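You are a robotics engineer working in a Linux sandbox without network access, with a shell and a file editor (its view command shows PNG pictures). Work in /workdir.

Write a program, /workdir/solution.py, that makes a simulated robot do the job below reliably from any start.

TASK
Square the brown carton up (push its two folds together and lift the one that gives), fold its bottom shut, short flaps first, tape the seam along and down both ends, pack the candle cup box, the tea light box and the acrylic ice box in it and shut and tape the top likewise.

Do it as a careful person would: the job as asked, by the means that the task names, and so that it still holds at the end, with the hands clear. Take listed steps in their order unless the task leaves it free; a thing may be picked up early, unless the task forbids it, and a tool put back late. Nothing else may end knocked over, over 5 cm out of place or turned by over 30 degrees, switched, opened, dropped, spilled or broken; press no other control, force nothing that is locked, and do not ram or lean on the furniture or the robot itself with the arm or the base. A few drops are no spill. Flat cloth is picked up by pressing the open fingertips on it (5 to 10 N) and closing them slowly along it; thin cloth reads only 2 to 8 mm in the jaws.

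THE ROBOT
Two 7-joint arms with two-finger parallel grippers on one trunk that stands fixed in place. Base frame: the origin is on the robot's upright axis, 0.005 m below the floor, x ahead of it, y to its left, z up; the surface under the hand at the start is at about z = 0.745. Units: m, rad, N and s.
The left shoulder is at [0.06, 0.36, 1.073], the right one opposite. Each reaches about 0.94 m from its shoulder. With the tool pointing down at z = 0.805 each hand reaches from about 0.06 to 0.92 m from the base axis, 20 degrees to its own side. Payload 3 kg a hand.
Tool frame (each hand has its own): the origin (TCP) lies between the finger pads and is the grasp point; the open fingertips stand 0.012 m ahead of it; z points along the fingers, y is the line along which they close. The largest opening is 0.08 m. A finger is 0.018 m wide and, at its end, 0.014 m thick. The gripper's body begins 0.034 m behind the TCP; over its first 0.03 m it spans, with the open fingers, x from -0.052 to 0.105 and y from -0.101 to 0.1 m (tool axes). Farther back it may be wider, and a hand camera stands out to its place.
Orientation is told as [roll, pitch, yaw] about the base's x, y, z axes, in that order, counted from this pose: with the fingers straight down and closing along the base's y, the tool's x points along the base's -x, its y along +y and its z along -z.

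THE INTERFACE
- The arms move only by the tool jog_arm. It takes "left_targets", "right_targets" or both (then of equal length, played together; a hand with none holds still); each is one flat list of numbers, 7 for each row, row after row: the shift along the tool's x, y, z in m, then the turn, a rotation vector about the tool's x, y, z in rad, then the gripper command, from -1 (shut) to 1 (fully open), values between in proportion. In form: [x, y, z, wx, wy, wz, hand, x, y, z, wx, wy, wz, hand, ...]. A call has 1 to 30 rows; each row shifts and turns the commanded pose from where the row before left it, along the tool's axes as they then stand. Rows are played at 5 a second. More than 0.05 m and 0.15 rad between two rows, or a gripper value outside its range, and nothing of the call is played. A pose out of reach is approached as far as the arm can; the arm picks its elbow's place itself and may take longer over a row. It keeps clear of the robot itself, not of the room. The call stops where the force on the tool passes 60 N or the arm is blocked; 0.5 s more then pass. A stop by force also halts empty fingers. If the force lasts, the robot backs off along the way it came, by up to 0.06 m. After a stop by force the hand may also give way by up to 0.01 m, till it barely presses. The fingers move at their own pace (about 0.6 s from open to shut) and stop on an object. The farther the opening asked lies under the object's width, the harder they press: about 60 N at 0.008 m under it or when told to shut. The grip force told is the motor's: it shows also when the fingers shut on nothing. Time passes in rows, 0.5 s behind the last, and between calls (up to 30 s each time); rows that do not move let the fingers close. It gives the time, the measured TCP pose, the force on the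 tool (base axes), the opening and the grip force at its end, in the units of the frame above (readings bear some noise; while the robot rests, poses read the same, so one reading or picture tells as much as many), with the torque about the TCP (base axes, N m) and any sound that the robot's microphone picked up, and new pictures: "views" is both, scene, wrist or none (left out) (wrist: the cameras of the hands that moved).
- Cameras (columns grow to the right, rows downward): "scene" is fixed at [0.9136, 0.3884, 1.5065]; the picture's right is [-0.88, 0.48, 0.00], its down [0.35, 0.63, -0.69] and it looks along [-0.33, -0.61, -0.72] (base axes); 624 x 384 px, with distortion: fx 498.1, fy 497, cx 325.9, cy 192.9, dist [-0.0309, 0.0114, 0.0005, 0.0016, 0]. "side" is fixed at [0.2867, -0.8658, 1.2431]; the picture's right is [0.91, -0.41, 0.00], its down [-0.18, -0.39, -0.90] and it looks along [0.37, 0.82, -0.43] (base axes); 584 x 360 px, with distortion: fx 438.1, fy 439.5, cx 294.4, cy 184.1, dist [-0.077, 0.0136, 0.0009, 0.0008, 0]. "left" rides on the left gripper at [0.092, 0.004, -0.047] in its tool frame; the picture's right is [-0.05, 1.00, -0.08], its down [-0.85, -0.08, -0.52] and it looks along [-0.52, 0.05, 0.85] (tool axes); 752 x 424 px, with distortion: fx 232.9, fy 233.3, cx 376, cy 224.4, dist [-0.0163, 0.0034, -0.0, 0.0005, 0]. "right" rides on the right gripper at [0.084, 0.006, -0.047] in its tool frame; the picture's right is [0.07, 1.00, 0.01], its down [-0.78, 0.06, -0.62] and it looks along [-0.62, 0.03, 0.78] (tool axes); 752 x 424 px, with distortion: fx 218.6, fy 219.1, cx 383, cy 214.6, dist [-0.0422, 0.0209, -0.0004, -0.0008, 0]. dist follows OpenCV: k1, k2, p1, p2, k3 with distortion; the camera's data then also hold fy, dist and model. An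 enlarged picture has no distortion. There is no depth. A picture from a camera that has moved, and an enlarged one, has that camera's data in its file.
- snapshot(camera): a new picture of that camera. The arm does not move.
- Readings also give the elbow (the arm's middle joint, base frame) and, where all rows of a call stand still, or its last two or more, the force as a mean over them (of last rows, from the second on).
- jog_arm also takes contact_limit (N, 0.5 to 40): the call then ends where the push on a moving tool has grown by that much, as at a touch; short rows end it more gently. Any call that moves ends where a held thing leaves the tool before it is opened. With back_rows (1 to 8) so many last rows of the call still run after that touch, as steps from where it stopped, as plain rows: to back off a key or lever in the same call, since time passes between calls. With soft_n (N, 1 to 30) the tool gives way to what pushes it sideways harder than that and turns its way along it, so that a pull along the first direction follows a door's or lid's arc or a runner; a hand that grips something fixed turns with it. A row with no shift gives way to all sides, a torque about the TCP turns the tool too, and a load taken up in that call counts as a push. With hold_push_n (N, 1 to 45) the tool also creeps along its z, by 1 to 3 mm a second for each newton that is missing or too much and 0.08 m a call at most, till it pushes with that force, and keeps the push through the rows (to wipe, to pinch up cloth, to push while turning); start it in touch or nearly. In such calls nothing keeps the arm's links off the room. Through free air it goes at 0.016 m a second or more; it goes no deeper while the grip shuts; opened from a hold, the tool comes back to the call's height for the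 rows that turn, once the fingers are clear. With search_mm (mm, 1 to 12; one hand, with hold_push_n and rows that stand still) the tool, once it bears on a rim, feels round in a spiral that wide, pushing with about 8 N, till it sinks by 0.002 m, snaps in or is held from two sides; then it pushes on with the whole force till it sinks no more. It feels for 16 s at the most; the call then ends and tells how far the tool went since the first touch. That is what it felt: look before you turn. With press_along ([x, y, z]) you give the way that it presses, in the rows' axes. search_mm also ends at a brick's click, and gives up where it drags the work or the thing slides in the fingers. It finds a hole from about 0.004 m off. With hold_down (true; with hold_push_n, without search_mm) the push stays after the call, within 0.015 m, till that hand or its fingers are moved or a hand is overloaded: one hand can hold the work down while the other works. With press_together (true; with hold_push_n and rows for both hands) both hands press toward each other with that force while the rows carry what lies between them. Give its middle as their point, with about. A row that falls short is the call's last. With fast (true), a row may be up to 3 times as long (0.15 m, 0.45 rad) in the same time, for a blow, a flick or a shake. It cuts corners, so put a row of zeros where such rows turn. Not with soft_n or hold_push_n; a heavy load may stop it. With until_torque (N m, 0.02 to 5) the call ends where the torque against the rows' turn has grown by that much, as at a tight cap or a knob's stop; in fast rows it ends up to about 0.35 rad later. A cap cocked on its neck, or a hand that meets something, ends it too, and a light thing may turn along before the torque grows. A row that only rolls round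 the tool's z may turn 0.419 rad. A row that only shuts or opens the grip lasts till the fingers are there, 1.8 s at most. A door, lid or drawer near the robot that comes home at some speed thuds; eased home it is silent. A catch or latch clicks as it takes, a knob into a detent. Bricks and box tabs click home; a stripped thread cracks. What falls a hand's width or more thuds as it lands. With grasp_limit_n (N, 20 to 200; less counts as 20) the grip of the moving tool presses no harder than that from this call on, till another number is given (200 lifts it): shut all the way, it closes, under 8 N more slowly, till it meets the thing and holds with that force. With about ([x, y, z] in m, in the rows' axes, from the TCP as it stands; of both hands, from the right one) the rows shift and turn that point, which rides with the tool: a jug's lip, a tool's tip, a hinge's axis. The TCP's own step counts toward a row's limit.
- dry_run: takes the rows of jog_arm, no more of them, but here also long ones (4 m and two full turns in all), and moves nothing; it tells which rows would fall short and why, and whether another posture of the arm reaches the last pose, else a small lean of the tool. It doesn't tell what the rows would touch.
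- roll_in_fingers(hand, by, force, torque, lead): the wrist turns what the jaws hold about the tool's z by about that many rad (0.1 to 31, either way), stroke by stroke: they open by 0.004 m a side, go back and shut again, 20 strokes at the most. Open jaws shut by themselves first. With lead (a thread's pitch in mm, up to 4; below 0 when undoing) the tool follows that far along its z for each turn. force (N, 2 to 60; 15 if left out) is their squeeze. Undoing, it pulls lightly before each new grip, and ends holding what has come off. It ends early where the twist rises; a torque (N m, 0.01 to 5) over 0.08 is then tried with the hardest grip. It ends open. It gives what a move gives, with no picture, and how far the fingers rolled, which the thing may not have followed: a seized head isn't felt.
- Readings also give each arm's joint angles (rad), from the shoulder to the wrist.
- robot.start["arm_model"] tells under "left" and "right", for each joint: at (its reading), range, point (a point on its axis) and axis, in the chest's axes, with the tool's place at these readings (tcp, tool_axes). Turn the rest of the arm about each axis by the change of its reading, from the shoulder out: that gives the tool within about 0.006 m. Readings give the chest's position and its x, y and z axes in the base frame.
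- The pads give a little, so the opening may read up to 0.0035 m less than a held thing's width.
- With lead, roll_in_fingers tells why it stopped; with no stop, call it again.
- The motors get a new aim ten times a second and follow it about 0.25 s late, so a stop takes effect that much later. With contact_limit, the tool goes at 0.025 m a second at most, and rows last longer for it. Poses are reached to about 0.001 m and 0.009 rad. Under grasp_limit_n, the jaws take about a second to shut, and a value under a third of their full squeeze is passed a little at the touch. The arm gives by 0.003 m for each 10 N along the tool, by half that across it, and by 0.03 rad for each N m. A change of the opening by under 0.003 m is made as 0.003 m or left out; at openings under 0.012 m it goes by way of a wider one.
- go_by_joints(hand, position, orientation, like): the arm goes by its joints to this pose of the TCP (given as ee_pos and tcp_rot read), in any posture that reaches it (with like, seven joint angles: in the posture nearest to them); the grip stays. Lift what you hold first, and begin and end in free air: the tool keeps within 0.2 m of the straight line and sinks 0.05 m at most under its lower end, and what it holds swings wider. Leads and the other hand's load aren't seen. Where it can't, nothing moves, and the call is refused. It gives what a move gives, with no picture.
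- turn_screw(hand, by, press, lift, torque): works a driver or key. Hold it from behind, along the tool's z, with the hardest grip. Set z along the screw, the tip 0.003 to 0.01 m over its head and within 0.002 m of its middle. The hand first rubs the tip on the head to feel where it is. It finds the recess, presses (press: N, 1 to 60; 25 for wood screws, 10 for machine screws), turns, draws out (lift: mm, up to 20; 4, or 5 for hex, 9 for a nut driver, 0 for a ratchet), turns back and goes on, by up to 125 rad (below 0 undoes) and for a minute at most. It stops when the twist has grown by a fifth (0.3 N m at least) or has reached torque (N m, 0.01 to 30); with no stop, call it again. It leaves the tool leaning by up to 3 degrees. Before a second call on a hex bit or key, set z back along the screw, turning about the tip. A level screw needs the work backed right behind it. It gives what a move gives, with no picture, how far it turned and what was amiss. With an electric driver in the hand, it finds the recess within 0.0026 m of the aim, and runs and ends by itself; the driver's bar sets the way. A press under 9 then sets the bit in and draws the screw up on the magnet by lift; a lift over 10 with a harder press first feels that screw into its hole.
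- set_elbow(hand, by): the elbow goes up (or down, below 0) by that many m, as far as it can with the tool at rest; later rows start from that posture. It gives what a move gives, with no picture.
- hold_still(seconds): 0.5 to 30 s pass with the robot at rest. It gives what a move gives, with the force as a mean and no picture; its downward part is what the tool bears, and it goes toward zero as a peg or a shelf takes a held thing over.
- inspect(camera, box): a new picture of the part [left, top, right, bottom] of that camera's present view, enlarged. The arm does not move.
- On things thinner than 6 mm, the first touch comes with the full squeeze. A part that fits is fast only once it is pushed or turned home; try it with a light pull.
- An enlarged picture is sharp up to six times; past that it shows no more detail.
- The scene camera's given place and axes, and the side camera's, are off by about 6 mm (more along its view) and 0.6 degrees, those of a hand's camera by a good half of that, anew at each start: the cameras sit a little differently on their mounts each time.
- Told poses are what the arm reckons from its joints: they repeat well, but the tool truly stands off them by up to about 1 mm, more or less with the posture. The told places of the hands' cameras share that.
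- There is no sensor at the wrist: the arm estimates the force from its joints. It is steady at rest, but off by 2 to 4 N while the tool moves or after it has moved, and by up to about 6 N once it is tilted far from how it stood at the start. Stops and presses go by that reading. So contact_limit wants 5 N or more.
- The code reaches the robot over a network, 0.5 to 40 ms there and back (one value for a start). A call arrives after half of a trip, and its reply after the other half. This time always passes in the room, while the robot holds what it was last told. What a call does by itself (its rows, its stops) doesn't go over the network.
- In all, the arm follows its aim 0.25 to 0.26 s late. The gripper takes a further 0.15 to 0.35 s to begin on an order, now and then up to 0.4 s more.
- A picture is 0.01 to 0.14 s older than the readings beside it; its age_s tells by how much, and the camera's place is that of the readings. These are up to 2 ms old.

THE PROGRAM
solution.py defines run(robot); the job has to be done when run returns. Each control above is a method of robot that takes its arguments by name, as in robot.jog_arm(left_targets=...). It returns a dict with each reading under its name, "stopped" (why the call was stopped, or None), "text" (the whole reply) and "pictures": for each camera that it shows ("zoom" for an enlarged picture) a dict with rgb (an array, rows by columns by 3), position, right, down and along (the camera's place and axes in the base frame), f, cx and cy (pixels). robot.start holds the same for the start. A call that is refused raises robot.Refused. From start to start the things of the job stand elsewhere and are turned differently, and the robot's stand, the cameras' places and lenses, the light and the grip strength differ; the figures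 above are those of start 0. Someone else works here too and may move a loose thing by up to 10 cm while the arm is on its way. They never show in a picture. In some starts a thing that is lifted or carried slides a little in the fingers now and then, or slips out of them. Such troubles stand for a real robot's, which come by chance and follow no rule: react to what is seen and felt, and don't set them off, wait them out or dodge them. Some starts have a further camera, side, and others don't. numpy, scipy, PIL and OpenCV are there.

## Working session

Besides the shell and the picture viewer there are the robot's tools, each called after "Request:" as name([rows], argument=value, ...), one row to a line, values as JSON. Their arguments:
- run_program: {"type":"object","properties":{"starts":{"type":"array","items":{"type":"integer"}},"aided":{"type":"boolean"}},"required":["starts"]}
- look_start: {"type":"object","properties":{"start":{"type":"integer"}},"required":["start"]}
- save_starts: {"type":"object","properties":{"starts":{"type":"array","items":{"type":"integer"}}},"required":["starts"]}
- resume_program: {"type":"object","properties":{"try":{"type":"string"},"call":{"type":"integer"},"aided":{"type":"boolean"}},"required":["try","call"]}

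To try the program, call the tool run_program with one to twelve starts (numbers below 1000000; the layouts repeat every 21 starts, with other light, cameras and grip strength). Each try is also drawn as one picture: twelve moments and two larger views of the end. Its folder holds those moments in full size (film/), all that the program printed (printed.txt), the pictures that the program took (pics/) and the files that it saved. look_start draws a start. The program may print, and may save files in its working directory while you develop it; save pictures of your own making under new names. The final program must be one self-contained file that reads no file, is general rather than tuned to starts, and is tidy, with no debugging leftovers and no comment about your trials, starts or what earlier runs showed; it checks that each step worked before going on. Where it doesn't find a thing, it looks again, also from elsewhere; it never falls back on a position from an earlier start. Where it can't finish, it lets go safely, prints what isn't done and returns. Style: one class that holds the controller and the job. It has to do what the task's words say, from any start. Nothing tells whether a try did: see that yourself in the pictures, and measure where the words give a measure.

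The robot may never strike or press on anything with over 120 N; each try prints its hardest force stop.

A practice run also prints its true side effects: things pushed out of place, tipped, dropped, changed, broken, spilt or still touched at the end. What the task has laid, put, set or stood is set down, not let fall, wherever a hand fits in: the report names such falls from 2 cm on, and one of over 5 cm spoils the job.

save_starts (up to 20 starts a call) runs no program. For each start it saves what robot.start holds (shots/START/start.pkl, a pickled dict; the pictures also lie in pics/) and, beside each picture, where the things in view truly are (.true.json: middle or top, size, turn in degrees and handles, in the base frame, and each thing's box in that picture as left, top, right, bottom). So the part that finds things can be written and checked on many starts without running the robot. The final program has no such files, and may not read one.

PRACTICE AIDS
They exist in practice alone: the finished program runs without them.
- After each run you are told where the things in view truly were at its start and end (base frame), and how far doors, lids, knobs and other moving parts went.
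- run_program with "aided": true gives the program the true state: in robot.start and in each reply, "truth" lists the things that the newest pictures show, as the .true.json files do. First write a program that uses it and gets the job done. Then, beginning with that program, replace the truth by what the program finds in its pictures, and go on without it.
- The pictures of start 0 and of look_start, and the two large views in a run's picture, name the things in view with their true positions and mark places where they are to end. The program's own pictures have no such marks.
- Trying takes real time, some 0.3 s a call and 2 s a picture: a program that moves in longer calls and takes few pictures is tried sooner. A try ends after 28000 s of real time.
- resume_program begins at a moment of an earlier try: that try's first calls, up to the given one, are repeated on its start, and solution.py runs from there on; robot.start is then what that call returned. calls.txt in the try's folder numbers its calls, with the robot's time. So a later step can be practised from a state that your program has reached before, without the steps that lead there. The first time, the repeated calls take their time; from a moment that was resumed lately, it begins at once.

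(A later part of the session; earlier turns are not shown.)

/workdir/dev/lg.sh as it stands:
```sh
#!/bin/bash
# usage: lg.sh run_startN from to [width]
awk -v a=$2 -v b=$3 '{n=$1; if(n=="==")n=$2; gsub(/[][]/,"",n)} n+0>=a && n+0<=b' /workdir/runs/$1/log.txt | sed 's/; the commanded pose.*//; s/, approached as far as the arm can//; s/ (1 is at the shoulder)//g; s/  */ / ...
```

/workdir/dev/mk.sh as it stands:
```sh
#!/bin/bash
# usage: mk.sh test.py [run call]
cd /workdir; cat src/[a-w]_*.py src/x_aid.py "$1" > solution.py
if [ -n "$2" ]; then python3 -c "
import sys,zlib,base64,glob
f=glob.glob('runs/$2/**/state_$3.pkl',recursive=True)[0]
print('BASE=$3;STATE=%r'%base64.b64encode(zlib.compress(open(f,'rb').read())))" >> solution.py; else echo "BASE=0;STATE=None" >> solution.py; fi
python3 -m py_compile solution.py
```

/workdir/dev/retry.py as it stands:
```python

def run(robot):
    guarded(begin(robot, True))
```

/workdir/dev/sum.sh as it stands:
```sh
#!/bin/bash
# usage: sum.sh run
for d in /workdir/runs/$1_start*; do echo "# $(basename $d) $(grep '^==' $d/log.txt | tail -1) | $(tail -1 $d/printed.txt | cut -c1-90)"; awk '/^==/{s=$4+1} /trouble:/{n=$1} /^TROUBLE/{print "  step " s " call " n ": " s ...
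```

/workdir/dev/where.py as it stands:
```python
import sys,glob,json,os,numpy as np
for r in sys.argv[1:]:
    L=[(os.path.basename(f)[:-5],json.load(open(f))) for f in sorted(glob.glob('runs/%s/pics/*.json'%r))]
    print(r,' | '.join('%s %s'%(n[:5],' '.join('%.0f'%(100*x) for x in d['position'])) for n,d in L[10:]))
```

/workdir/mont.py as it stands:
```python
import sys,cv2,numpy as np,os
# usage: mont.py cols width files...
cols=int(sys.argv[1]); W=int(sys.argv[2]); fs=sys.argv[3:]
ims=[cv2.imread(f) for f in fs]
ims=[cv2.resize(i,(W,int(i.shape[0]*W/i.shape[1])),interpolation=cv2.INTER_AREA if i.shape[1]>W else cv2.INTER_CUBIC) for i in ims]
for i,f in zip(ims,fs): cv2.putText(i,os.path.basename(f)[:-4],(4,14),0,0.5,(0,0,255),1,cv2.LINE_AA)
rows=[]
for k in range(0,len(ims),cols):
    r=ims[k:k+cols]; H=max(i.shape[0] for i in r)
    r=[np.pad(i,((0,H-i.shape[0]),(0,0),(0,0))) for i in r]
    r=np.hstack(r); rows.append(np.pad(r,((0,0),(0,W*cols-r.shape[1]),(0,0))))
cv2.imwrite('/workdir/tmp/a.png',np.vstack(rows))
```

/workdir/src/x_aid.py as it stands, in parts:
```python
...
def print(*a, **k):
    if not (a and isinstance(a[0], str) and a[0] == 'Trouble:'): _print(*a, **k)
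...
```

```bash
cd /workdir && python3 dev/where.py 125_start143 | tr '\n' ';' | rev | cut -c1-2600 | rev; cat dev/raw.py; cat runs/125_start143/pics/$(ls runs/125_start143/pics | grep json | tail -1)
```

```text
exec(open('dev/looks.py').read())
import json
def pic(f):
    d=json.load(open(f[:-4]+'.json')); d={k:np.array(v) if isinstance(v,list) else v for k,v in d.items()}
    d['rgb']=cv2.imread(f)[...,::-1].copy(); return d
def surveyed(run,table):
    j=CartonJob.__new__(CartonJob); j.mounts={h:SimpleNamespace(error=np.zeros(6)) for h in HANDS}; j.squared=False; j.carton=None
    j.V=lambda *names:[view_of(pic('runs/%s/pics/%s.png'%(run,n)),j.mounts[n[4:]]) for n in names]
    fs=[os.path.basename(f)[:-4] for f in sorted(glob.glob('runs/%s/pics/*.png'%run)) if f[-8:-4] in('left','ight') and '000_' not in f][:8]
    j.look_round=lambda o:j.V(*fs); j.touch_table=lambda t:table; j.survey(); return j
{"position": [0.4555, -0.5525, 1.1393], "right": [0.2172, 0.9747, -0.0515], "down": [0.9476, -0.198, 0.2507], "along": [0.2343, -0.1033, -0.9667], "f": 251.0, "cx": 381.3, "cy": 202.7, "fy": 251.4, "dist": [-0.0283, -0.0021, -0.001, 0.001, 0], "model": "radial", "age_s": 0.049}bash: rev: command not found
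bash: rev: command not found
```

```bash
cd /workdir && python3 dev/where.py 125_start143 | tail -c 1900; sed -n '470,503p' runs/125_start139/calls.txt | grep -v jog_arm; ls runs/125_start139/pics/* | grep -c png
```

```text
 43 -61 87 | 279_l 37 24 109 | 279_r 38 -22 109 | 283_l 75 2 105 | 285_l 38 2 105 | 287_l 56 24 104 | 287_r 56 -21 104 | 299_l 37 24 109 | 299_r 38 -22 109 | 301_l 48 16 98 | 301_r 48 -12 98 | 312_l 37 24 109 | 312_r 38 -22 109 | 316_l 47 10 100 | 327_l 37 24 109 | 327_r 38 -22 109 | 329_l 48 16 99 | 329_r 47 -13 99 | 339_l 37 24 109 | 339_r 38 -22 109 | 342_l 56 27 109 | 345_l 86 8 88 | 353_l 49 4 99 | 355_l 49 3 99 | 362_l 37 24 109 | 362_r 37 -22 109 | 365_r 29 -41 114 | 368_r 25 -36 88 | 375_r 49 0 99 | 377_r 49 0 99 | 385_l 37 24 109 | 385_r 38 -22 109 | 388_r 27 -57 114 | 392_r 20 -61 87 | 399_r 47 4 97 | 401_r 47 4 97 | 410_l 37 24 109 | 410_r 37 -22 109 | 413_l 56 30 82 | 413_r 56 -27 82 | 420_l 37 24 109 | 420_r 37 -22 109 | 422_l 62 20 88 | 422_r 44 2 97 | 439_l 37 24 109 | 439_r 38 -22 109 | 442_l 41 10 98 | 455_l 37 24 109 | 455_r 38 -22 109 | 457_l 56 27 82 | 457_r 47 -9 94 | 466_l 37 24 109 | 466_r 38 -22 109 | 469_r 25 -50 110 | 472_r 43 -61 86 | 480_l 42 2 110 | 482_l 39 2 94 | 532_r 43 -61 87 | 539_l 37 25 109 | 539_r 37 -22 109 | 543_l 74 2 98 | 545_l 38 2 98 | 551_l 37 24 109 | 551_r 38 -21 109 | 554_r 25 -51 110 | 557_r 43 -61 86 | 564_l 43 2 110 | 566_l 39 2 94 | 611_r 43 -61 90 | 619_l 37 24 108 | 619_r 38 -21 109 | 622_r 25 -51 110 | 625_r 43 -61 86 | 633_l 37 24 108 | 633_r 38 -21 109 | 636_r 25 -51 110 | 639_r 43 -63 86 | 647_l 43 2 110 | 649_l 40 3 94 | 695_r 43 -63 87 | 702_l 37 24 109 | 702_r 38 -22 109 | 705_l 75 2 98 | 707_l 38 3 98 | 711_r 25 -51 110 | 714_r 43 -63 86 | 724_l 38 24 109 | 724_r 38 -21 109 | 727_r 25 -52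 110 | 729_r 26 -64 110 | 731_r 46 -55 114 | 736_l 37 24 109 | 736_r 38 -21 109 | 739_r 25 -52 110 | 741_r 26 -64 110 | 743_r 45 -55 114 | 748_l 37 24 108 | 748_r 38 -21 109 | 751_r 25 -52 110 | 753_r 26 -64 110 | 755_r 46 -55 114 | 760_l 37 24 109 | 760_r 38 -21 109 | 764_r 25 -52 110 | 766_r 26 -64 110 | 768_r 46 -55 114
498 1341.9 s go_by_joints
141
```

```bash
cd /workdir && P=runs/125_start143/pics && python3 mont.py 2 752 $P/543_left.png $P/545_left.png $P/705_left.png $P/707_left.png $P/480_left.png $P/564_left.png
```

```text
(no output)
```

View /workdir/tmp/a.png

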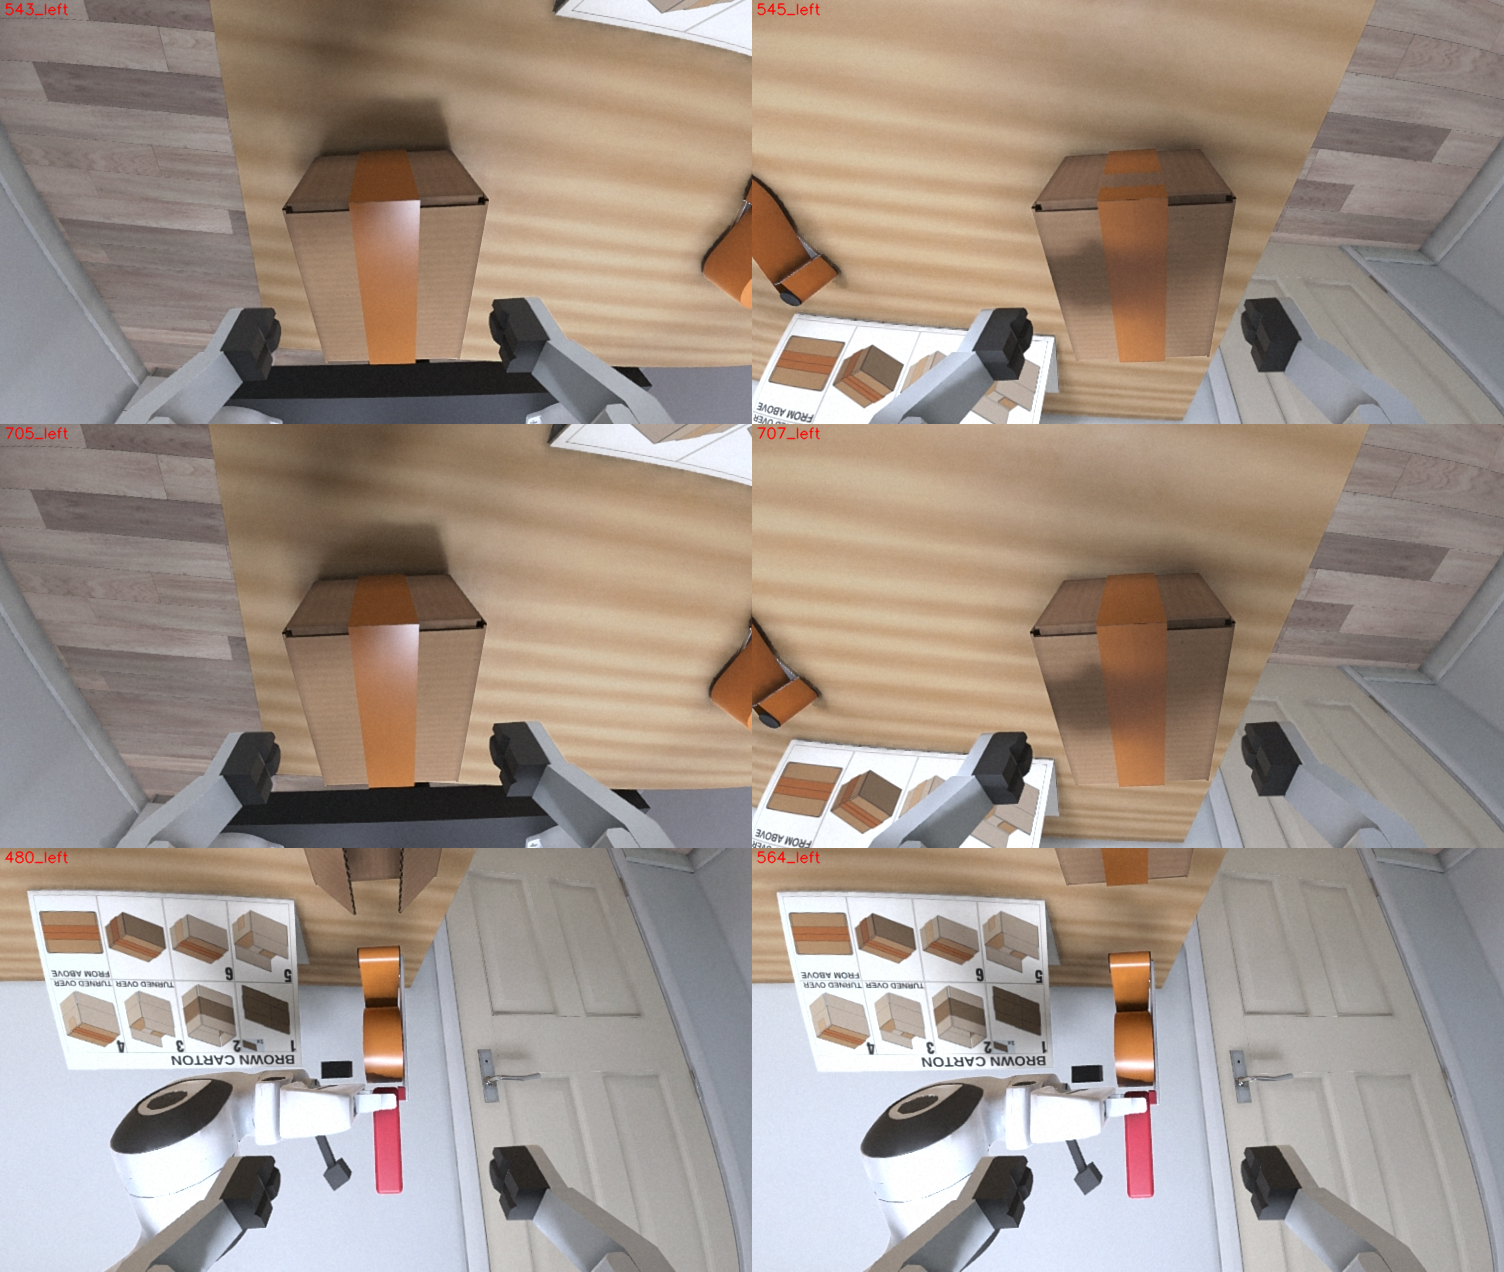

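```bash
cd /workdir && dev/mk.sh dev/retry.py && OMP_NUM_THREADS=1 python3 dev/smoke.py; cat dev/looks.py; ls dev
```

```text
The carton is packed, shut and taped.
506 calls
import glob, pickle, sys, re
src = ''.join(open(f).read() for f in sorted(glob.glob('/workdir/src/[a-x]_*.py')))
exec(compile(src, 'all', 'exec'))
def load(f):
    d = pickle.load(open(f, 'rb')); st = SimpleNamespace(**d['state'])
    views = [view_of({**p, 'rgb': cv2.imdecode(p['rgb'], -1)}, st.mounts[p['hand']]) for p in d['pics']]
    return views, st, d['truth']
def tagged(pattern, tag):
    for log in sorted(glob.glob('/workdir/runs/%s/log.txt' % pattern)):
        for l in open(log):
            m = re.match(r'(\d+) %s' % tag, l)
            if m:
                f = log.replace('log.txt', 'look_%s.pkl' % m.group(1))
                if os.path.exists(f): yield f, l
def true_folds(c, truth):
    out = np.full(4, np.nan)
    for k, v in truth.items():
        if 'flap' in k and v['centre'][2] > c.middle[2]:
            w = k.split()[2]; wall = truth.get('brown carton' if w == 'front' else 'brown carton %s wall' % w) or v
            d = np.array(wall['centre']) - c.middle
            a, b = np.linalg.solve(np.array([heading(c.yaw), heading(c.yaw + c.angle)])[:, :2].T, d[:2])
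            out[(1 if b > 0 else 3) if w in ('front', 'back') else (0 if a > 0 else 2)] = v['now']
    return out
audit.py
cover.py
e1.py
e10.py
e11.py
e12.py
e13.py
e14.py
e15.py
e16.py
e17.py
e18.py
e19.py
e2.py
e20.py
e3.py
e4.py
e5.py
e6.py
e7.py
e8.py
e9.py
ends.py
final.sh
full.py
g1.py
ikt.py
jumps.py
kin.py
lay.py
lg.sh
lib.py
looks.py
mk.sh
ov.py
p1.py
p2.py
p3.py
raw.py
retry.py
same.py
scan.py
scan2.py
scan3.py
smoke.py
sub.py
sum.sh
sv.py
t.py
t1.py
t2.py
t3.py
t4.py
t5.py
t6.py
t7.py
t8.py
t_a.py
t_drag.py
t_drag2.py
t_far.py
t_one.py
t_tape.py
v1.py
v2.py
v3.py
v4.py
v5.py
v6.py
vb.py
vf.py
vf2.py
vt.py
where.py
```

Request:
run_program(starts=[143,139])

```text
start 143: the program ran to its end; ended at 1322 s after 494 calls; force stops 1, the hardest at 60 N; side effects: none; picture: runs/126_start143/film.png
truly, at the start (base frame, m): brown carton middle [0.54, -0.169, 0.732], turned -156.0 degrees; candle cup box middle [0.588, 0.131, 0.752], turned -18.0 degrees; brown carton inside top [0.522, -0.129, 0.802], turned -156.0 degrees; tea light box middle [0.403, 0.076, 0.75], turned 114.0 degrees; acrylic ice box middle [0.646, 0.025, 0.751], turned 23.0 degrees; brown carton back top flap middle [0.451, -0.302, 0.741], turned to 0.0 degrees (shut 90.0, open 0.0); brown carton right top flap middle [0.424, -0.309, 0.735], turned to -0.0 degrees (shut 90.0, open 0.0); red tape gun middle [0.491, -0.492, 0.76], turned 54.0 degrees; brown carton front top flap middle [0.574, -0.247, 0.732], turned to 0.0 degrees (shut 90.0, open 0.0); brown carton back wall middle [0.416, -0.224, 0.741], turned to 178.0 degrees (shut 90.0, open 0.0); brown carton left top flap middle [0.598, -0.233, 0.739], turned to 0.0 degrees (shut 90.0, open 0.0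); brown carton right wall middle [0.391, -0.235, 0.735], turned to 2.0 degrees (shut 90.0, open 0.0); brown carton left wall middle [0.565, -0.158, 0.739], turned to 2.0 degrees (shut 90.0, open 0.0); brown carton left bottom flap middle [0.532, -0.084, 0.739], turned to 0.0 degrees (shut 90.0, open 0.0); brown carton back bottom flap middle [0.382, -0.146, 0.741], turned to 0.0 degrees (shut 90.0, open 0.0); brown carton right bottom flap middle [0.358, -0.161, 0.735], turned to -0.0 degrees (shut 90.0, open 0.0)
truly, at the end (base frame, m): brown carton middle [0.562, 0.09, 0.783], turned 0.0 degrees; candle cup box middle [0.604, 0.02, 0.759], turned 91.0 degrees; brown carton inside top [0.562, 0.021, 0.738], turned 0.0 degrees; tea light box middle [0.523, 0.022, 0.757], turned 90.0 degrees; acrylic ice box middle [0.587, 0.018, 0.8], turned -90.0 degrees; red tape gun middle [0.486, -0.498, 0.76], turned 55.0 degrees
truly, parts that move: brown carton back top flap turns from 90 (shut) to 0 (open) degrees: 0 at the start, -53.6 to 90.2 on the way, 90.2 at the end; brown carton right top flap turns from 90 (shut) to 0 (open) degrees: -0 at the start, -54 to 94.2 on the way, 90 at the end; brown carton front top flap turns from 90 (shut) to 0 (open) degrees: 0 at the start, -54.1 to 90.3 on the way, 90.3 at the end; brown carton back wall turns from 90 (shut) to 0 (open) degrees: 178 at the start, 45 to 178 on the way, 90.2 at the end; brown carton left top flap turns from 90 (shut) to 0 (open) degrees: 0 at the start, -54.4 to 94.3 on the way, 90 at the end; brown carton right wall turns from 90 (shut) to 0 (open) degrees: 2 at the start, 2 to 135 on the way, 89.8 at the end; brown carton left wall turns from 90 (shut) to 0 (open) degrees: 2 at the start, 2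 to 135 on the way, 89.8 at the end; brown carton left bottom flap turns from 90 (shut) to 0 (open) degrees: 0 at the start, -26.8 to 116.7 on the way, 89.7 at the end
The carton is packed, shut and taped.

start 139: the program ran to its end; ended at 1398 s after 524 calls; force stops 0; side effects: none; picture: runs/126_start139/film.png
truly, at the start (base frame, m): brown carton middle [0.564, -0.093, 0.742], turned -14.0 degrees; candle cup box middle [0.702, 0.075, 0.762], turned 83.0 degrees; brown carton inside top [0.553, -0.136, 0.812], turned -14.0 degrees; tea light box middle [0.631, 0.121, 0.76], turned -104.0 degrees; acrylic ice box middle [0.488, 0.17, 0.761], turned 55.0 degrees; red tape gun middle [0.541, -0.353, 0.77], turned 57.0 degrees; brown carton back bottom flap middle [0.674, -0.209, 0.751], turned to 0.0 degrees (shut 90.0, open 0.0); brown carton right bottom flap middle [0.702, -0.212, 0.745], turned to -0.0 degrees (shut 90.0, open 0.0); brown carton front bottom flap middle [0.543, -0.175, 0.742], turned to 0.0 degrees (shut 90.0, open 0.0); brown carton left bottom flap middle [0.517, -0.165, 0.749], turned to 0.0 degrees (shut 90.0, open 0.0); brown carton back wall middle [0.695, -0.126, 0.751], turned to 178.0 degrees (shut 90.0, open 0.0); brown carton left wall middle [0.537, -0.086, 0.749], turned to 2.0 degrees (shut 90.0, open 0.0); brown carton back top flap middle [0.716, -0.044, 0.751], turned to 0.0 degrees (shut 90.0, open 0.0); brown carton front top flap middle [0.585, -0.01, 0.742], turned to 0.0 degrees (shut 90.0, open 0.0); brown carton left top flap middle [0.557, -0.007, 0.749], turned to 0.0 degrees (shut 90.0, open 0.0); leaflet middle [0.971, -0.206, 0.873], turned -108.0 degrees
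truly, at the end (base frame, m): brown carton middle [0.612, -0.089, 0.793], turned 180.0 degrees; candle cup box middle [0.646, -0.024, 0.769], turned 93.0 degrees; brown carton inside top [0.612, -0.02, 0.748], turned 180.0 degrees; tea light box middle [0.576, -0.024, 0.767], turned 92.0 degrees; acrylic ice box middle [0.635, -0.022, 0.81], turned -90.0 degrees; red tape gun middle [0.54, -0.356, 0.77], turned 57.0 degrees
truly, parts that move: brown carton back bottom flap turns from 90 (shut) to 0 (open) degrees: 0 at the start, -26.4 to 90.3 on the way, 90 at the end; brown carton right bottom flap turns from 90 (shut) to 0 (open) degrees: -0 at the start, -26.5 to 115 on the way, 89.7 at the end; brown carton front bottom flap turns from 90 (shut) to 0 (open) degrees: 0 at the start, -0.2 to 90.4 on the way, 90 at the end; brown carton left bottom flap turns from 90 (shut) to 0 (open) degrees: 0 at the start, -23.7 to 115.5 on the way, 89.7 at the end; brown carton back wall turns from 90 (shut) to 0 (open) degrees: 178 at the start, 45.5 to 178 on the way, 92.8 at the end; brown carton left wall turns from 90 (shut) to 0 (open) degrees: 2 at the start, 2 to 134.5 on the way, 87.2 at the end; brown carton back top flap turns from 90 (shut) to 0 (open) degrees: 0 at the start, -54.7 to 90.2 on the way, 90.2 at the end; brown carton front top flap turns from 90 (shut) to 0 (open) degrees: 0 at the start, -53.6 to 90.3 on the way, 90 at the end
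The carton is packed, shut and taped.
```

```bash
cd /workdir && dev/sum.sh 126; grep "^==" runs/126_start143/log.txt | tr '\n' ' '; echo; grep "^==" runs/126_start139/log.txt | tail -6 | tr '\n' ' '; grep taped runs/126_start1*/log.txt | cut -c1-220; cat dev/t_tape.py
```

```text
# 126_start139 == 524 step 30 home t=1398 | The carton is packed, shut and taped.
# 126_start143 == 494 step 30 home t=1322 | The carton is packed, shut and taped.
== 12 step 1 survey t=49 == 63 step 2 make_room_to_open t=182 == 89 step 3 open_up t=259 == 89 step 4 fetch_gun t=259 == 103 step 5 stand_up t=306 == 120 step 6 shear t=367 == 129 step 7 fold_short_flaps t=411 == 146 step 8 trap_short_flaps t=465 == 158 step 9 swivel t=493 == 169 step 10 fold_last_flap t=527 == 169 step 11 make_room_to_tape t=527 == 244 step 12 tape t=689 == 257 step 13 turn_over t=725 == 270 step 14 splay t=759 == 282 step 15 swivel t=789 == 295 step 16 splay t=826 == 315 step 17 pack t=874 == 317 step 18 find_carton t=879 == 336 step 19 pack t=922 == 339 step 20 find_carton t=930 == 358 step 21 pack t=975 == 362 step 22 find_carton t=986 == 362 step 23 restore_carton t=986 == 373 step 24 fold_short_flaps t=1023 == 391 step 25 trap_short_flaps t=1076 == 406 step 26 swivel t=1118 == 417 step 27 fold_last_flap t=1152 == 489 step 28 tape t=1311 == 493 step 29 put_gun_back t=1319 == 494 step 30 home t=1322 
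== 399 step 25 trap_short_flaps t=1096 == 414 step 26 swivel t=1137 == 427 step 27 fold_last_flap t=1179 == 504 step 28 tape t=1354 == 522 step 29 put_gun_back t=1393 == 524 step 30 home t=1398 runs/126_start139/log.txt:255 taped: [0.33 0.33 0.34 0.34 0.35 0.35 0.36 0.36 0.36 0.37 0.37 0.37 0.36 0.37 0.37 0.37 0.37 0.28 0.27 0.27 0.3  0.3  0.3 ]
runs/126_start139/log.txt:504 taped: [0.36 0.36 0.36 0.36 0.36 0.36 0.36 0.36 0.36 0.36 0.36 0.36 0.36 0.35 0.35 0.35 0.34 0.31 0.28 0.29 0.29 0.28 0.28]
runs/126_start143/log.txt:244 taped: [0.36 0.35 0.35 0.34 0.35 0.35 0.35 0.35 0.34 0.34 0.34 0.34 0.33 0.34 0.33 0.32 0.32 0.31 0.31 0.3  0.34 0.34 0.32]
runs/126_start143/log.txt:489 taped: [0.34 0.34 0.34 0.35 0.35 0.35 0.35 0.35 0.35 0.36 0.37 0.37 0.37 0.38 0.38 0.39 0.39 0.35 0.33 0.34 0.32 0.31 0.29]

def run(robot):
    s = begin(robot); s.until = s.done + 1 + (s.done == 10)
    far = Aided.tape_far_end
    Aided.tape_far_end = lambda s: (s.settle(['right'], grasp_limit_n=22), far(s))
    guarded(s)
```

```bash
cd /workdir && dev/lg.sh 126_start143 424 481 150 | sed 's/The microphone//'; echo; sed -n '450,492p' runs/125_start143/calls.txt | awk '{printf "%s:%.1f ", $1,$2-p; p=$2}'; echo; sed -n '445,482p' runs/126_start143/calls.txt | awk '{printf "%s:%.1f ", $1,$2-p; p=$2}'
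```

```text
430 load: tape gun at [0.762 0.019 1.07 ] 0.0 pitch 0.1 shift [-5.4 0. -0.6] support 0.68 gap 0.0218 29 N
432 approach: carton at [0.557 0.021 0.784] -540.1 ang 90.3 | there at [0.558 0.019 0.784] -540.1 ang 91.2 | gain 0.00 support 0.49 twist left 0.77
435 holding: L[ 2.1 1.2 14.7] R[-0.2 1.5 -1.8] | 
436 roll: [ 0.14 0.005 10. ] [0.1427 0.0043] R[ 0.6 0.5 -2.6] L[ 1.9 1.6 15.5]
438 roll: [ 0.112 0.005 10. ] [0.1121 0.0046] R[ 1. 2.1 -3. ] L[ 2. 1.4 14.9]
 [439] ['heard: rip']
439 roll: [ 0.1027 0.005 10. ] [0.1093 0.0041] R[ 6.9 2.4 -2.7] L[ 1.8 1.7 15.6]
440 roll: [ 0.1 0.005 10. ] [0.1074 0.0032] R[ 7. 2.2 -2.6] L[ 1.6 1.6 15.6]
 [441] ['heard: rip']
441 roll: [ 0.098 0.024 10. ] [0.106 0.0226] R[ 5.6 1.9 -3.8] L[ 1.7 1.7 15.5]
 [442] ['heard: rip']
442 roll: [ 0.0967 0.042 10. ] [0.1038 0.04 ] R[ 5.6 1.2 -4.3] L[ 1.3 1.7 15.5]
443 roll: [ 0.087 0.064 10. ] [0.0874 0.0633] R[ 0.8 0.9 -2.5] L[ 1.8 1.7 15.6]
444 roll: [ 0.087 0.0601 10. ] [0.0873 0.0595] R[ 0.1 1.3 -1.1] L[ 1.8 1.5 15.5]
 [445] ['heard: rip']
445 roll: [ 0.087 0.0563 10. ] [0.087 0.0574] R[0.2 1.8 3.6] L[ 2. 1.5 15. ]
 [446] ['heard: rip']
446 roll: [ 0.08 0.0542 10. ] [0.0791 0.0571] R[1.3 0.9 7.1] L[ 2.1 1.3 14.9]
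 [447] ['heard: rip']
447 roll: [ 0.055 0.0539 10. ] [0.0538 0.0571] R[2.5 2. 6.5] L[ 2.2 1.5 15.1]
 [448] ['heard: rip']
448 roll: [ 0.025 0.054 10. ] [0.024 0.0569] R[2.6 1.2 7.5] L[ 2.3 1.6 14.9]
 [449] ['heard: rip']
449 roll: [-0.005 0.0537 10. ] [-0.006 0.0568] R[2.9 1.7 7.4] L[ 2.2 1.4 15. ]
 [452] ['heard: rip']
452 roll: [-0.025 0.0545 -5. ] [-0.024 0.057] R[ 2.7 -0.3 9.1] L[0.9 0.5 1.3]
 [453] ['heard: rip']
453 roll: [ -0.045 0.0546 -18. ] [-0.042 0.0573] R[2.3 0.6 9.6] L[ 0.5 -0.1 1.6]
 [454] ['heard: rip, rip']
454 roll: [ -0.065 0.054 -32. ] [-0.0605 0.0578] R[1.3 1.4 7.4] L[0.4 0.4 1.6]
 [455] ['heard: rip']
455 roll: [ -0.085 0.053 -45. ] [-0.0797 0.058 ] R[2. 1.5 6.2] L[0.4 0.2 0.8]
459 holding: L[-3.4 2.1 17.9] R[1.6 1.8 6.3] | 
461 roll: [ -0.111 0.041 -65. ] [-0.1115 0.0399] R[-0.2 1.9 -2.1] L[-3.3 1.9 17.9]
462 roll: [ -0.1066 0.041 -65. ] [-0.1067 0.0398] R[-1. 1.5 -2.5] L[-3.2 2. 17.8]
 [463] ['heard: rip']
463 roll: [ -0.1018 0.041 -65. ] [-0.1024 0.0398] R[-1.6 0.7 -2.9] L[-3.3 1.8 17.7]
464 roll: [ -0.0975 0.038 -65. ] [-0.1022 0.0384] R[-11.3 0. 4.5] L[-2.1 1.4 17. ]
465 roll: [ -0.0974 0.022 -65. ] [-0.1012 0.0311] R[-20.2 0.2 16.8] L[ 6.7 -1.4 14. ]
466 roll: [ -0.0963 0.005 -65. ] [-0.0962 0.0046] R[-0.4 0.5 -1.3] L[ 6.8 -1.2 14.7]
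 [467] ['heard: rip, snap, rip']
467 roll: [ -0.0913 0.003 -65. ] [-0.0935 0.0012] R[-4.1 -0.1 -1.8] L[ 7. -1.2 14.7]
 [468] ['heard: snap, rip']
468 roll: [ -0.0913 0.003 -54. ] [-0.0939 0.0007] R[-3.7 2.5 -3.4] L[ 6.9 -1. 14.6]
469 roll: [ -0.13 0.01 -54. ] [-0.1292 0.0096] R[ 1.5 0.8 -1.9] L[ 6.6 -1.1 14.9]
 [473] ['heard: snap']
473 roll: [ -0.13 0.15 -10. ] [-0.1301 0.1498] R[ 0. 1.4 -2.4] L[ 1.1 -0.3 0.6]
477 load: tape gun at [ 0.48 -0.535 0.816] 0.0 pitch -0.4 shift [ 1.9 -0. 3.9] support 0.36 gap 0.0218 29 N
479 lowered: [-0.0006 -0.0002 -0.0022] L[0.2 0.1 0.2] R[ 0.6 0.2 -2.3] | 

450:1221.5 451:3.3 452:2.7 453:2.7 454:2.7 455:3.1 456:2.0 457:1.1 458:0.9 459:6.5 460:0.7 461:1.1 462:1.1 463:1.1 464:1.2 465:1.5 466:1.5 467:1.1 468:2.1 469:1.8 470:1.7 471:1.9 472:1.3 473:4.3 474:5.1 475:2.5 476:2.3 477:3.9 478:3.5 479:1.1 480:1.2 481:1.9 482:1.3 483:1.3 484:0.7 485:4.1 486:1.2 487:4.3 488:5.4 489:1.1 490:6.5 491:1.1 492:1.1 
445:1210.1 446:1.1 447:1.7 448:1.7 449:1.7 450:1.4 451:3.5 452:3.3 453:2.7 454:2.7 455:2.8 456:3.1 457:1.9 458:1.1 459:0.9 460:6.5 461:0.7 462:1.1 463:1.2 464:1.1 465:1.5 466:1.5 467:1.1 468:2.1 469:2.0 470:1.3 471:4.4 472:2.5 473:2.8 474:2.4 475:3.9 476:3.5 477:1.1 478:1.2 479:1.8 480:1.6 481:1.3 482:0.7 
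```

```bash
cd /workdir && cat > dev/near.py <<'E'
import sys,glob,re,numpy as np
for pat in sys.argv[1:]:
  for f in sorted(glob.glob('/workdir/runs/%s*/log.txt'%pat)):
    out='';snd=''
    for l in open(f):
        if 'heard' in l: snd=('r' if 'rip' in l else '')+('S' if 'snap' in l else '')
        elif ' roll:' in l:
            v=[np.array(x.split(),float) for x in re.findall(r'\[([^\]]*)\]',l)[:4]]
            if v[0][0]<-0.086 and v[0][1]<0.05 and v[0][0]>-0.1109: out+=' %.0f/%.0f:%.0f,%.0f%s'%(-1000*v[1][0],1000*v[1][1],-v[2][0],v[2][2],snd) if v[0][2]==-65 else ' (%.0f%s)'%(v[0][2],snd)*bool(snd)
            elif v[0][0]==-0.13: out+=' ^'+snd if snd else ''
            if v[0][1]==0.15: print(f.split('/')[-2][9:],out); out=''
            snd=''
        else: snd=''
E
python3 dev/near.py 114 126
```

```text
103  109/42:-0,-3 105/42:-1,-3 104/39:2,-4r 103/37:6,-4 103/21:5,-1r 102/4:3,-3r 102/2:2,-5 (-42S)
103  111/41:-2,-3 108/41:-2,-4 105/41:-1,-4 104/40:2,-3 104/40:2,-6r 103/38:4,1 102/21:2,-4 102/3:3,-1r 102/1:4,-2 (-42S)
104  108/40:1,-1 105/40:4,-3r 103/40:9,1 101/20:5,-2r 101/2:10,-1r 101/1:9,-1 (-42S)
104  109/41:2,-3 106/41:2,-4r 104/38:6,-1 102/20:3,-4 102/3:7,0r 102/1:8,-1 (-42S)
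106  108/40:1,-6r 106/36:4,-6 106/19:8,-4r 106/2:6,-4r 106/0:6,-5 (-42S)
106  107/40:-1,-5 105/38:4,-4r 104/38:9,2 103/20:3,-4r 103/1:6,-3r 103/-1:6,-3 (-42S)
107  108/40:3,-4 105/39:8,-2r 105/35:10,-0 104/20:9,-2r 104/2:11,-1r 104/-0:12,-1 (-42S)
107  106/41:3,-3 104/39:7,-3 104/38:10,-2r 104/38:14,2 104/33:28,19 101/4:6,-3r 101/0:11,-0 (-42S)
112  108/41:-0,-5 105/40:2,-6r 105/36:7,-3 105/19:9,-4r 105/2:8,-3r 105/0:8,-3 (-42S)
112  106/40:3,-8 105/38:6,-7r 105/39:17,2 105/36:36,23 103/2:5,-6r 103/-1:9,-4 (-54rS) ^S
113  108/40:-0,-4 104/39:1,-5r 102/38:9,1 101/18:4,-4r 101/2:7,-2r 101/-0:7,-2 (-42S)
113  109/41:-0,-4 105/40:-0,-3 103/40:3,-3 102/39:5,-3r 102/37:6,-1 99/21:1,-4 99/4:6,-1r 99/1:6,-1 (-42S)
21  108/38:2,-5 105/37:4,-7r 103/34:3,-4r 100/19:3,-4r 97/2:3,-5 94/-0:3,-5 (-42S)
21  110/40:-0,-7 107/40:1,-8 106/39:4,-4r 104/39:8,-0 102/20:-1,-3 100/3:2,-3r 99/1:4,-3rS (-42S)
67  110/40:2,-3 106/40:3,-2 105/40:5,-2r 104/40:11,4 103/19:6,-2r 103/3:6,-0r 103/-0:7,-1 (-42S)
67  108/41:2,-2 106/40:3,-3r 104/38:9,2 102/21:3,-3 102/4:8,1r 102/1:9,1 (-42S)
76  108/41:1,-5 106/40:4,-5r 103/40:7,0 102/20:5,-4r 101/2:6,-3r 101/0:6,-3 (-42S)
76  108/42:1,-5 105/41:4,-4 103/40:6,-4r 101/39:9,-1 98/21:5,-4r 97/3:8,-2r 96/2:8,-3 (-42S)
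84  108/40:7,-5 105/40:11,-2r 103/40:15,3 102/19:11,-4r 102/2:12,-3r 102/-0:11,-4 (-42S)
84  109/41:6,-4 106/40:6,-4 106/39:10,-4 105/39:10,-4r 104/38:12,0 103/20:10,-2r 103/2:10,-3r 103/0:10,-3 (-42S)
90  108/42:-3,-5 105/42:-2,-5 104/40:2,-4r 102/40:6,1 99/23:-2,-4 98/4:1,-4r 98/1:1,-4 (-42S)
90  106/40:-1,-3 103/38:1,-3r 101/38:5,2 97/21:-4,-4 97/1:3,-2r 97/-1:4,-2 (-42S)
139  109/40:2,-2 108/38:4,-2r 107/35:4,-2 106/18:6,-2r 106/2:5,-2r 105/-0:6,-2 (-42S)
139  107/41:-1,-4 105/39:1,-3r 104/39:6,2 103/19:5,-1r 103/2:5,-2r 103/0:6,-2 (-42S)
143  109/40:1,-2 105/40:2,-2 104/40:6,0r 103/36:9,1 103/20:9,2r 103/4:8,3r 103/1:7,2 (-42S)
143  107/40:1,-2 102/40:2,-3r 102/38:11,4 101/31:20,17 96/5:0,-1 94/1:4,-2rS (-54rS) ^S
```

```bash
cd /workdir; ls; wc -l src/*.py; cat dev/final.sh; cat dev/mk.sh
```

```text
__pycache__
crop.py
data
dev
mont.py
old
pics
runs
shots
show.py
solution.py
src
start0
tmp
   224 src/a_head.py
   383 src/a_image.py
   261 src/a_poses.py
   152 src/b_motion.py
   130 src/c_look.py
   173 src/d_plan.py
   222 src/e_handle.py
    75 src/f_open.py
   182 src/g_flaps.py
   138 src/h_tape.py
    68 src/j_job.py
   115 src/x_aid.py
  2123 total
#!/bin/bash
cd /workdir; python3 - <<'P'
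import glob, re
s = ''.join(open(f).read() for f in sorted(glob.glob('src/[a-w]_*.py')))
s = re.sub(r'^ *self\.log\(.*\n', '', s, flags=re.M)
s = re.sub(r'\n+(class |# ------)', r'\n\n\n\1', s)
s = re.sub(r'\n+(    # ------)', r'\n\n\1', s)
open('solution.py', 'w').write(s.rstrip() + '\n\n\ndef run(robot):\n    CartonJob(robot).run()\n')
P
python3 -m py_compile solution.py; wc solution.py
#!/bin/bash
# usage: mk.sh test.py [run call]
cd /workdir; cat src/[a-w]_*.py src/x_aid.py "$1" > solution.py
if [ -n "$2" ]; then python3 -c "
import sys,zlib,base64,glob
f=glob.glob('runs/$2/**/state_$3.pkl',recursive=True)[0]
print('BASE=$3;STATE=%r'%base64.b64encode(zlib.compress(open(f,'rb').read())))" >> solution.py; else echo "BASE=0;STATE=None" >> solution.py; fi
python3 -m py_compile solution.py
```

```bash
cd /workdir; cat src/h_tape.py
```

```text
    # ------------------------------------------------------------------ tape

    def hold_down(self, along, axes, opening):
        """Presses the left fingertips on the long flaps, so that they lie shut."""
        spot = self.carton.middle + seam(self.carton) * along + UP * TO_SHUT_FACE
        pose = touching(spot, UP, axes), axes, jaws(opening)
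        if self.holding_down:
            self.travel({"left": raised(pose, 0.07)})
        else:
            self.approach(self.carton, {"left": raised(pose, 0.07)})
        free = self.force("left")[2]
        self.move({"left": raised(pose, 0.005)}, speed=0.05)
        self.move({"left": raised(pose, -0.006)}, speed=0.02)
        self.shift(["left"], UP * 0.00035 * (self.force("left")[2] - free - HOLDING_FORCE), speed=0.02)
        self.holding_down = True
        self.log("holding")

    def roll(self, *places, speed=0.04):
        """Brings the gun's roller through places: along the seam, over the carton's middle, and the gun's slope."""
        way = []
        for place in places:
            count = int(abs(place[2] - self.roller[2]) / 5) + 1
            way += [self.holding(rolling(self.carton, *step))
                    for step in np.linspace(self.roller, place, count + 1)[1:]]
            self.roller = np.array(place)
        self.follow({"right": way + way[-1:] * 2}, speed=speed, spin=0.45)
        self.log("roll")

    def roller_place(self):
        position, axes = self.pose("right")
        offset = position + axes @ (self.load.offset + self.load.axes @ ROLLER) - self.carton.middle
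        return np.array([offset @ seam(self.carton), offset[2]])

    def press(self, normal, *places):
        """Rolls through places on a surface whose normal is given in the section. Tape sticks only under a firm
        roller, so each aim lies as far beyond where the roller stands as the arm gives under the rolling force."""
        direction = seam(self.carton) * normal[0] + UP * normal[1]
        for place in places:
            lever = np.cross(rolling(self.carton, *place).frame @ ROLLER, direction)
            beyond = 0.001 + ROLLING_FORCE * (0.00015 + 0.03 * lever @ lever)
            self.roll(place - np.r_[normal, 0] * ((place[:2] - self.roller_place()) @ normal + beyond))

    def feel(self, normal):
        """Brings the roller onto a surface."""
        direction = seam(self.carton) * normal[0] + UP * normal[1]
        free = self.force("right") @ direction
        for _ in range(6):
            self.press(normal, self.roller)
            if self.force("right") @ direction - free > 4 or "rip" in self.heard():
                return
        raise RuntimeError("the roller does not meet the carton")

    def straighten_gun(self):
        """The left hand looks at the hanging gun, and pushes it straight where it has drooped in the right
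        one's fingers."""
        load, ahead, (position, axes) = self.load, seam(self.carton), self.aim["right"]
        for _ in range(3):
            self.travel({"left": (self.carton.middle - ahead * 0.04 + UP * 0.34, lean(-ahead, 45), OPEN)})
            self.look_at_load("left", (0, 7, 14, 21))
            if load.axes[2, 0] < sin(2.5):
                return
            load.axes, tool = DOWN, lean(axes[:, 2], 70)
            plate = position + axes @ (load.offset + DOWN @ SIDE_PLATE - UP * 0.005)
            pose = touching(plate, axes[:, 2], tool), tool, jaws(0.014)
            before, away = ((pose[0] + axes[:, 2] * distance, *pose[1:]) for distance in (0.08, 0.16))
            self.follow({"left": [raised(away, 0.1), before]})
            self.follow({"left": [pose] * 3}, speed=0.04)
            self.log("straightened")
            self.follow({"left": [before, raised(away, 0.1)]})
        raise RuntimeError("the tape gun does not sit straight")

    def tape_far_end(self):
        self.roll((0.112, 0.005, 10))
        self.feel((1, 0))
        self.press((1, 0), *((0.1, height, 10) for height in (0.005, 0.024, 0.042)))
        self.roll((self.roller[0], 0.064, 10), (0.087, 0.064, 10))

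    def tape_seam(self):
        """Rolls along the seam, while the left hand changes from its near end to its far one."""
        left = sides(self.carton, True)["left"]
        places = [(along, 0.06, slope) for along, slope in SEAM]
        self.feel((0, 1))
        self.press((0, 1), *places[:4])
        self.shift(["left"], UP * 0.06, speed=0.1)
        self.move({"left": (self.aim["left"][0] + left * 0.2 + UP * 0.03, lean(left, 15), jaws(0.028))})
        self.press((0, 1), *places[4:])
        self.hold_down(0.06, lean(left, 15), 0.028)

    def tape_near_end(self):
        """Rolls down the near wall and tips the gun till its blade cuts the tape."""
        self.roll((-0.097, 0.061, -52), (-0.117, 0.064, -62), (-0.117, 0.041, -65), (-0.111, 0.041, -65), speed=0.025)
        self.feel((-1, 0))
        self.press((-1, 0), *((-0.1, height, -65) for height in (0.038, 0.022, 0.005, 0.003)))
        for slope in range(-54, -11, 6):
            self.roll((*self.roller[:2], slope))
            if "snap" in self.heard():
                break
        self.roll((-0.13, 0.01, slope))

    def check_tape(self):
        """Looks at the strip from several places, since glare hides a part of it from any one."""
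        carton, hand = self.carton, nearer_hands(self.carton)[0]
        views = self.find(carton)
        self.make_way(hand)
        for out in (seam(carton), -seam(carton)):
            views += self.look_from({hand: (carton.middle + out * 0.1 + UP * 0.15, lean(out, 0), OPEN)})
        contrast = np.max([tape_contrast(view, carton) for view in views], axis=0)
        self.log("taped", contrast)
        require(contrast.min() > 0.08, "the tape does not lie along the seam and down both ends")

    def tape(self):
        """Lays one strip up the far end, along the seam and down the near end."""
        carton = self.carton
        self.clear_away(self.gun, self.work.whole_room)
        self.restore_carton()
        self.take(self.gun, [self.gun])
        self.home("right")
        self.roller = 0.14, 0.12, 10
        aside = np.array([0.6, -0.3, self.table + 0.36]), self.holding(rolling(carton, 0, 0, -70))[1]
        self.follow({"right": [aside, self.holding(rolling(carton, *self.roller))]})
        self.straighten_gun()
        self.hold_down(-0.07, lean(-seam(carton), 20), 0.074)
        self.roll(self.roller, (0.14, 0.005, 10), speed=0.15)
        self.settle(["right"])
        self.aim["right"] = self.pose("right")
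        self.tape_far_end()
        self.tape_seam()
        self.tape_near_end()
        self.holding_down = False
        self.shift(["left"], UP * 0.08, speed=0.1)
        self.home("left")
        self.roll((-0.13, 0.15, -10), speed=0.15)
        self.move({"right": aside})
        self.home("right")
        carton.folds[:] = 90
        self.set_down(changed(self.gun))
        self.check_tape()
```

```bash
cd /workdir; cat src/j_job.py
```

```text
    # ------------------------------------------------------------------ the job

    def come_clear(self):
        """Lets go, sets down what is held and brings the hands clear."""
        self.aim, self.holding_down = {hand: self.pose(hand) for hand in HANDS}, False
        load = self.load
        if load and not self.has_load():
            self.load, self.slipped = None, load.item
            load.item.middle = np.r_[self.aim[load.hand][0][:2], load.item.middle[2]]
        free = [hand for hand in HANDS if not self.load or hand != load.hand]
        self.settle(free, OPEN)
        with suppress(RuntimeError):
            self.withdraw(free, 0.03)
        self.home(*free)
        if self.load:
            self.home(load.hand)
            self.set_down(changed(load.item), over=0.05, slack=0.06)
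            self.home(load.hand)

    def recover(self):
        for _ in range(3):
            with suppress(RuntimeError, self.robot.Refused):
                return self.come_clear()
        raise RuntimeError("the hands do not come clear")

    def insist(self, step, *arguments):
        """Takes a step; where that fails, lets go, looks again and takes it anew."""
        for attempt in range(1, ATTEMPTS + 1):
            try:
                if self.work and attempt > 1:
                    self.find(self.carton) if self.carton.lying else self.find_carton()
                    if self.squared and step != self.pack:
                        self.restore_carton()
                return step(*arguments)
            except (RuntimeError, self.robot.Refused) as trouble:
                print("Trouble:", trouble)
                self.log("trouble")
                self.recover()
                if attempt == ATTEMPTS:
                    raise

    def parts(self):
        long_flaps = [(self.trap_short_flaps,), (self.swivel, True), (self.fold_last_flap,)]
        return [
            ("finding the things and making room", [(self.survey,), (self.make_room_to_open,)]),
            ("squaring the carton up", [(self.open_up,), (self.fetch_gun,), (self.stand_up,), (self.shear,)]),
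            ("folding the bottom shut", [(self.fold_short_flaps, 130), *long_flaps]),
            ("taping the bottom", [(self.make_room_to_tape,), (self.tape,)]),
            ("turning the carton over",
             [(self.turn_over,), (self.splay, True), (self.swivel, False), (self.splay, False)]),
            *(("packing the " + name, [(self.pack, name), (self.find_carton,)]) for name in PACKING),
            ("folding the top shut", [(self.restore_carton,), (self.fold_short_flaps, 105), *long_flaps]),
            ("taping the top", [(self.tape,)]),
            ("putting the tape gun back", [(self.put_gun_back,), (self.home, *HANDS)]),
        ]

    def run(self):
        parts = self.parts()
        try:
            while parts:
                for step in parts[0][1]:
                    self.insist(*step)
                parts.pop(0)
            print("The carton is packed, shut and taped.")
        except (RuntimeError, self.robot.Refused) as trouble:
            print("Stopped (%s). Not done: %s, and all that follows it." % (trouble, parts[0][0]))
```

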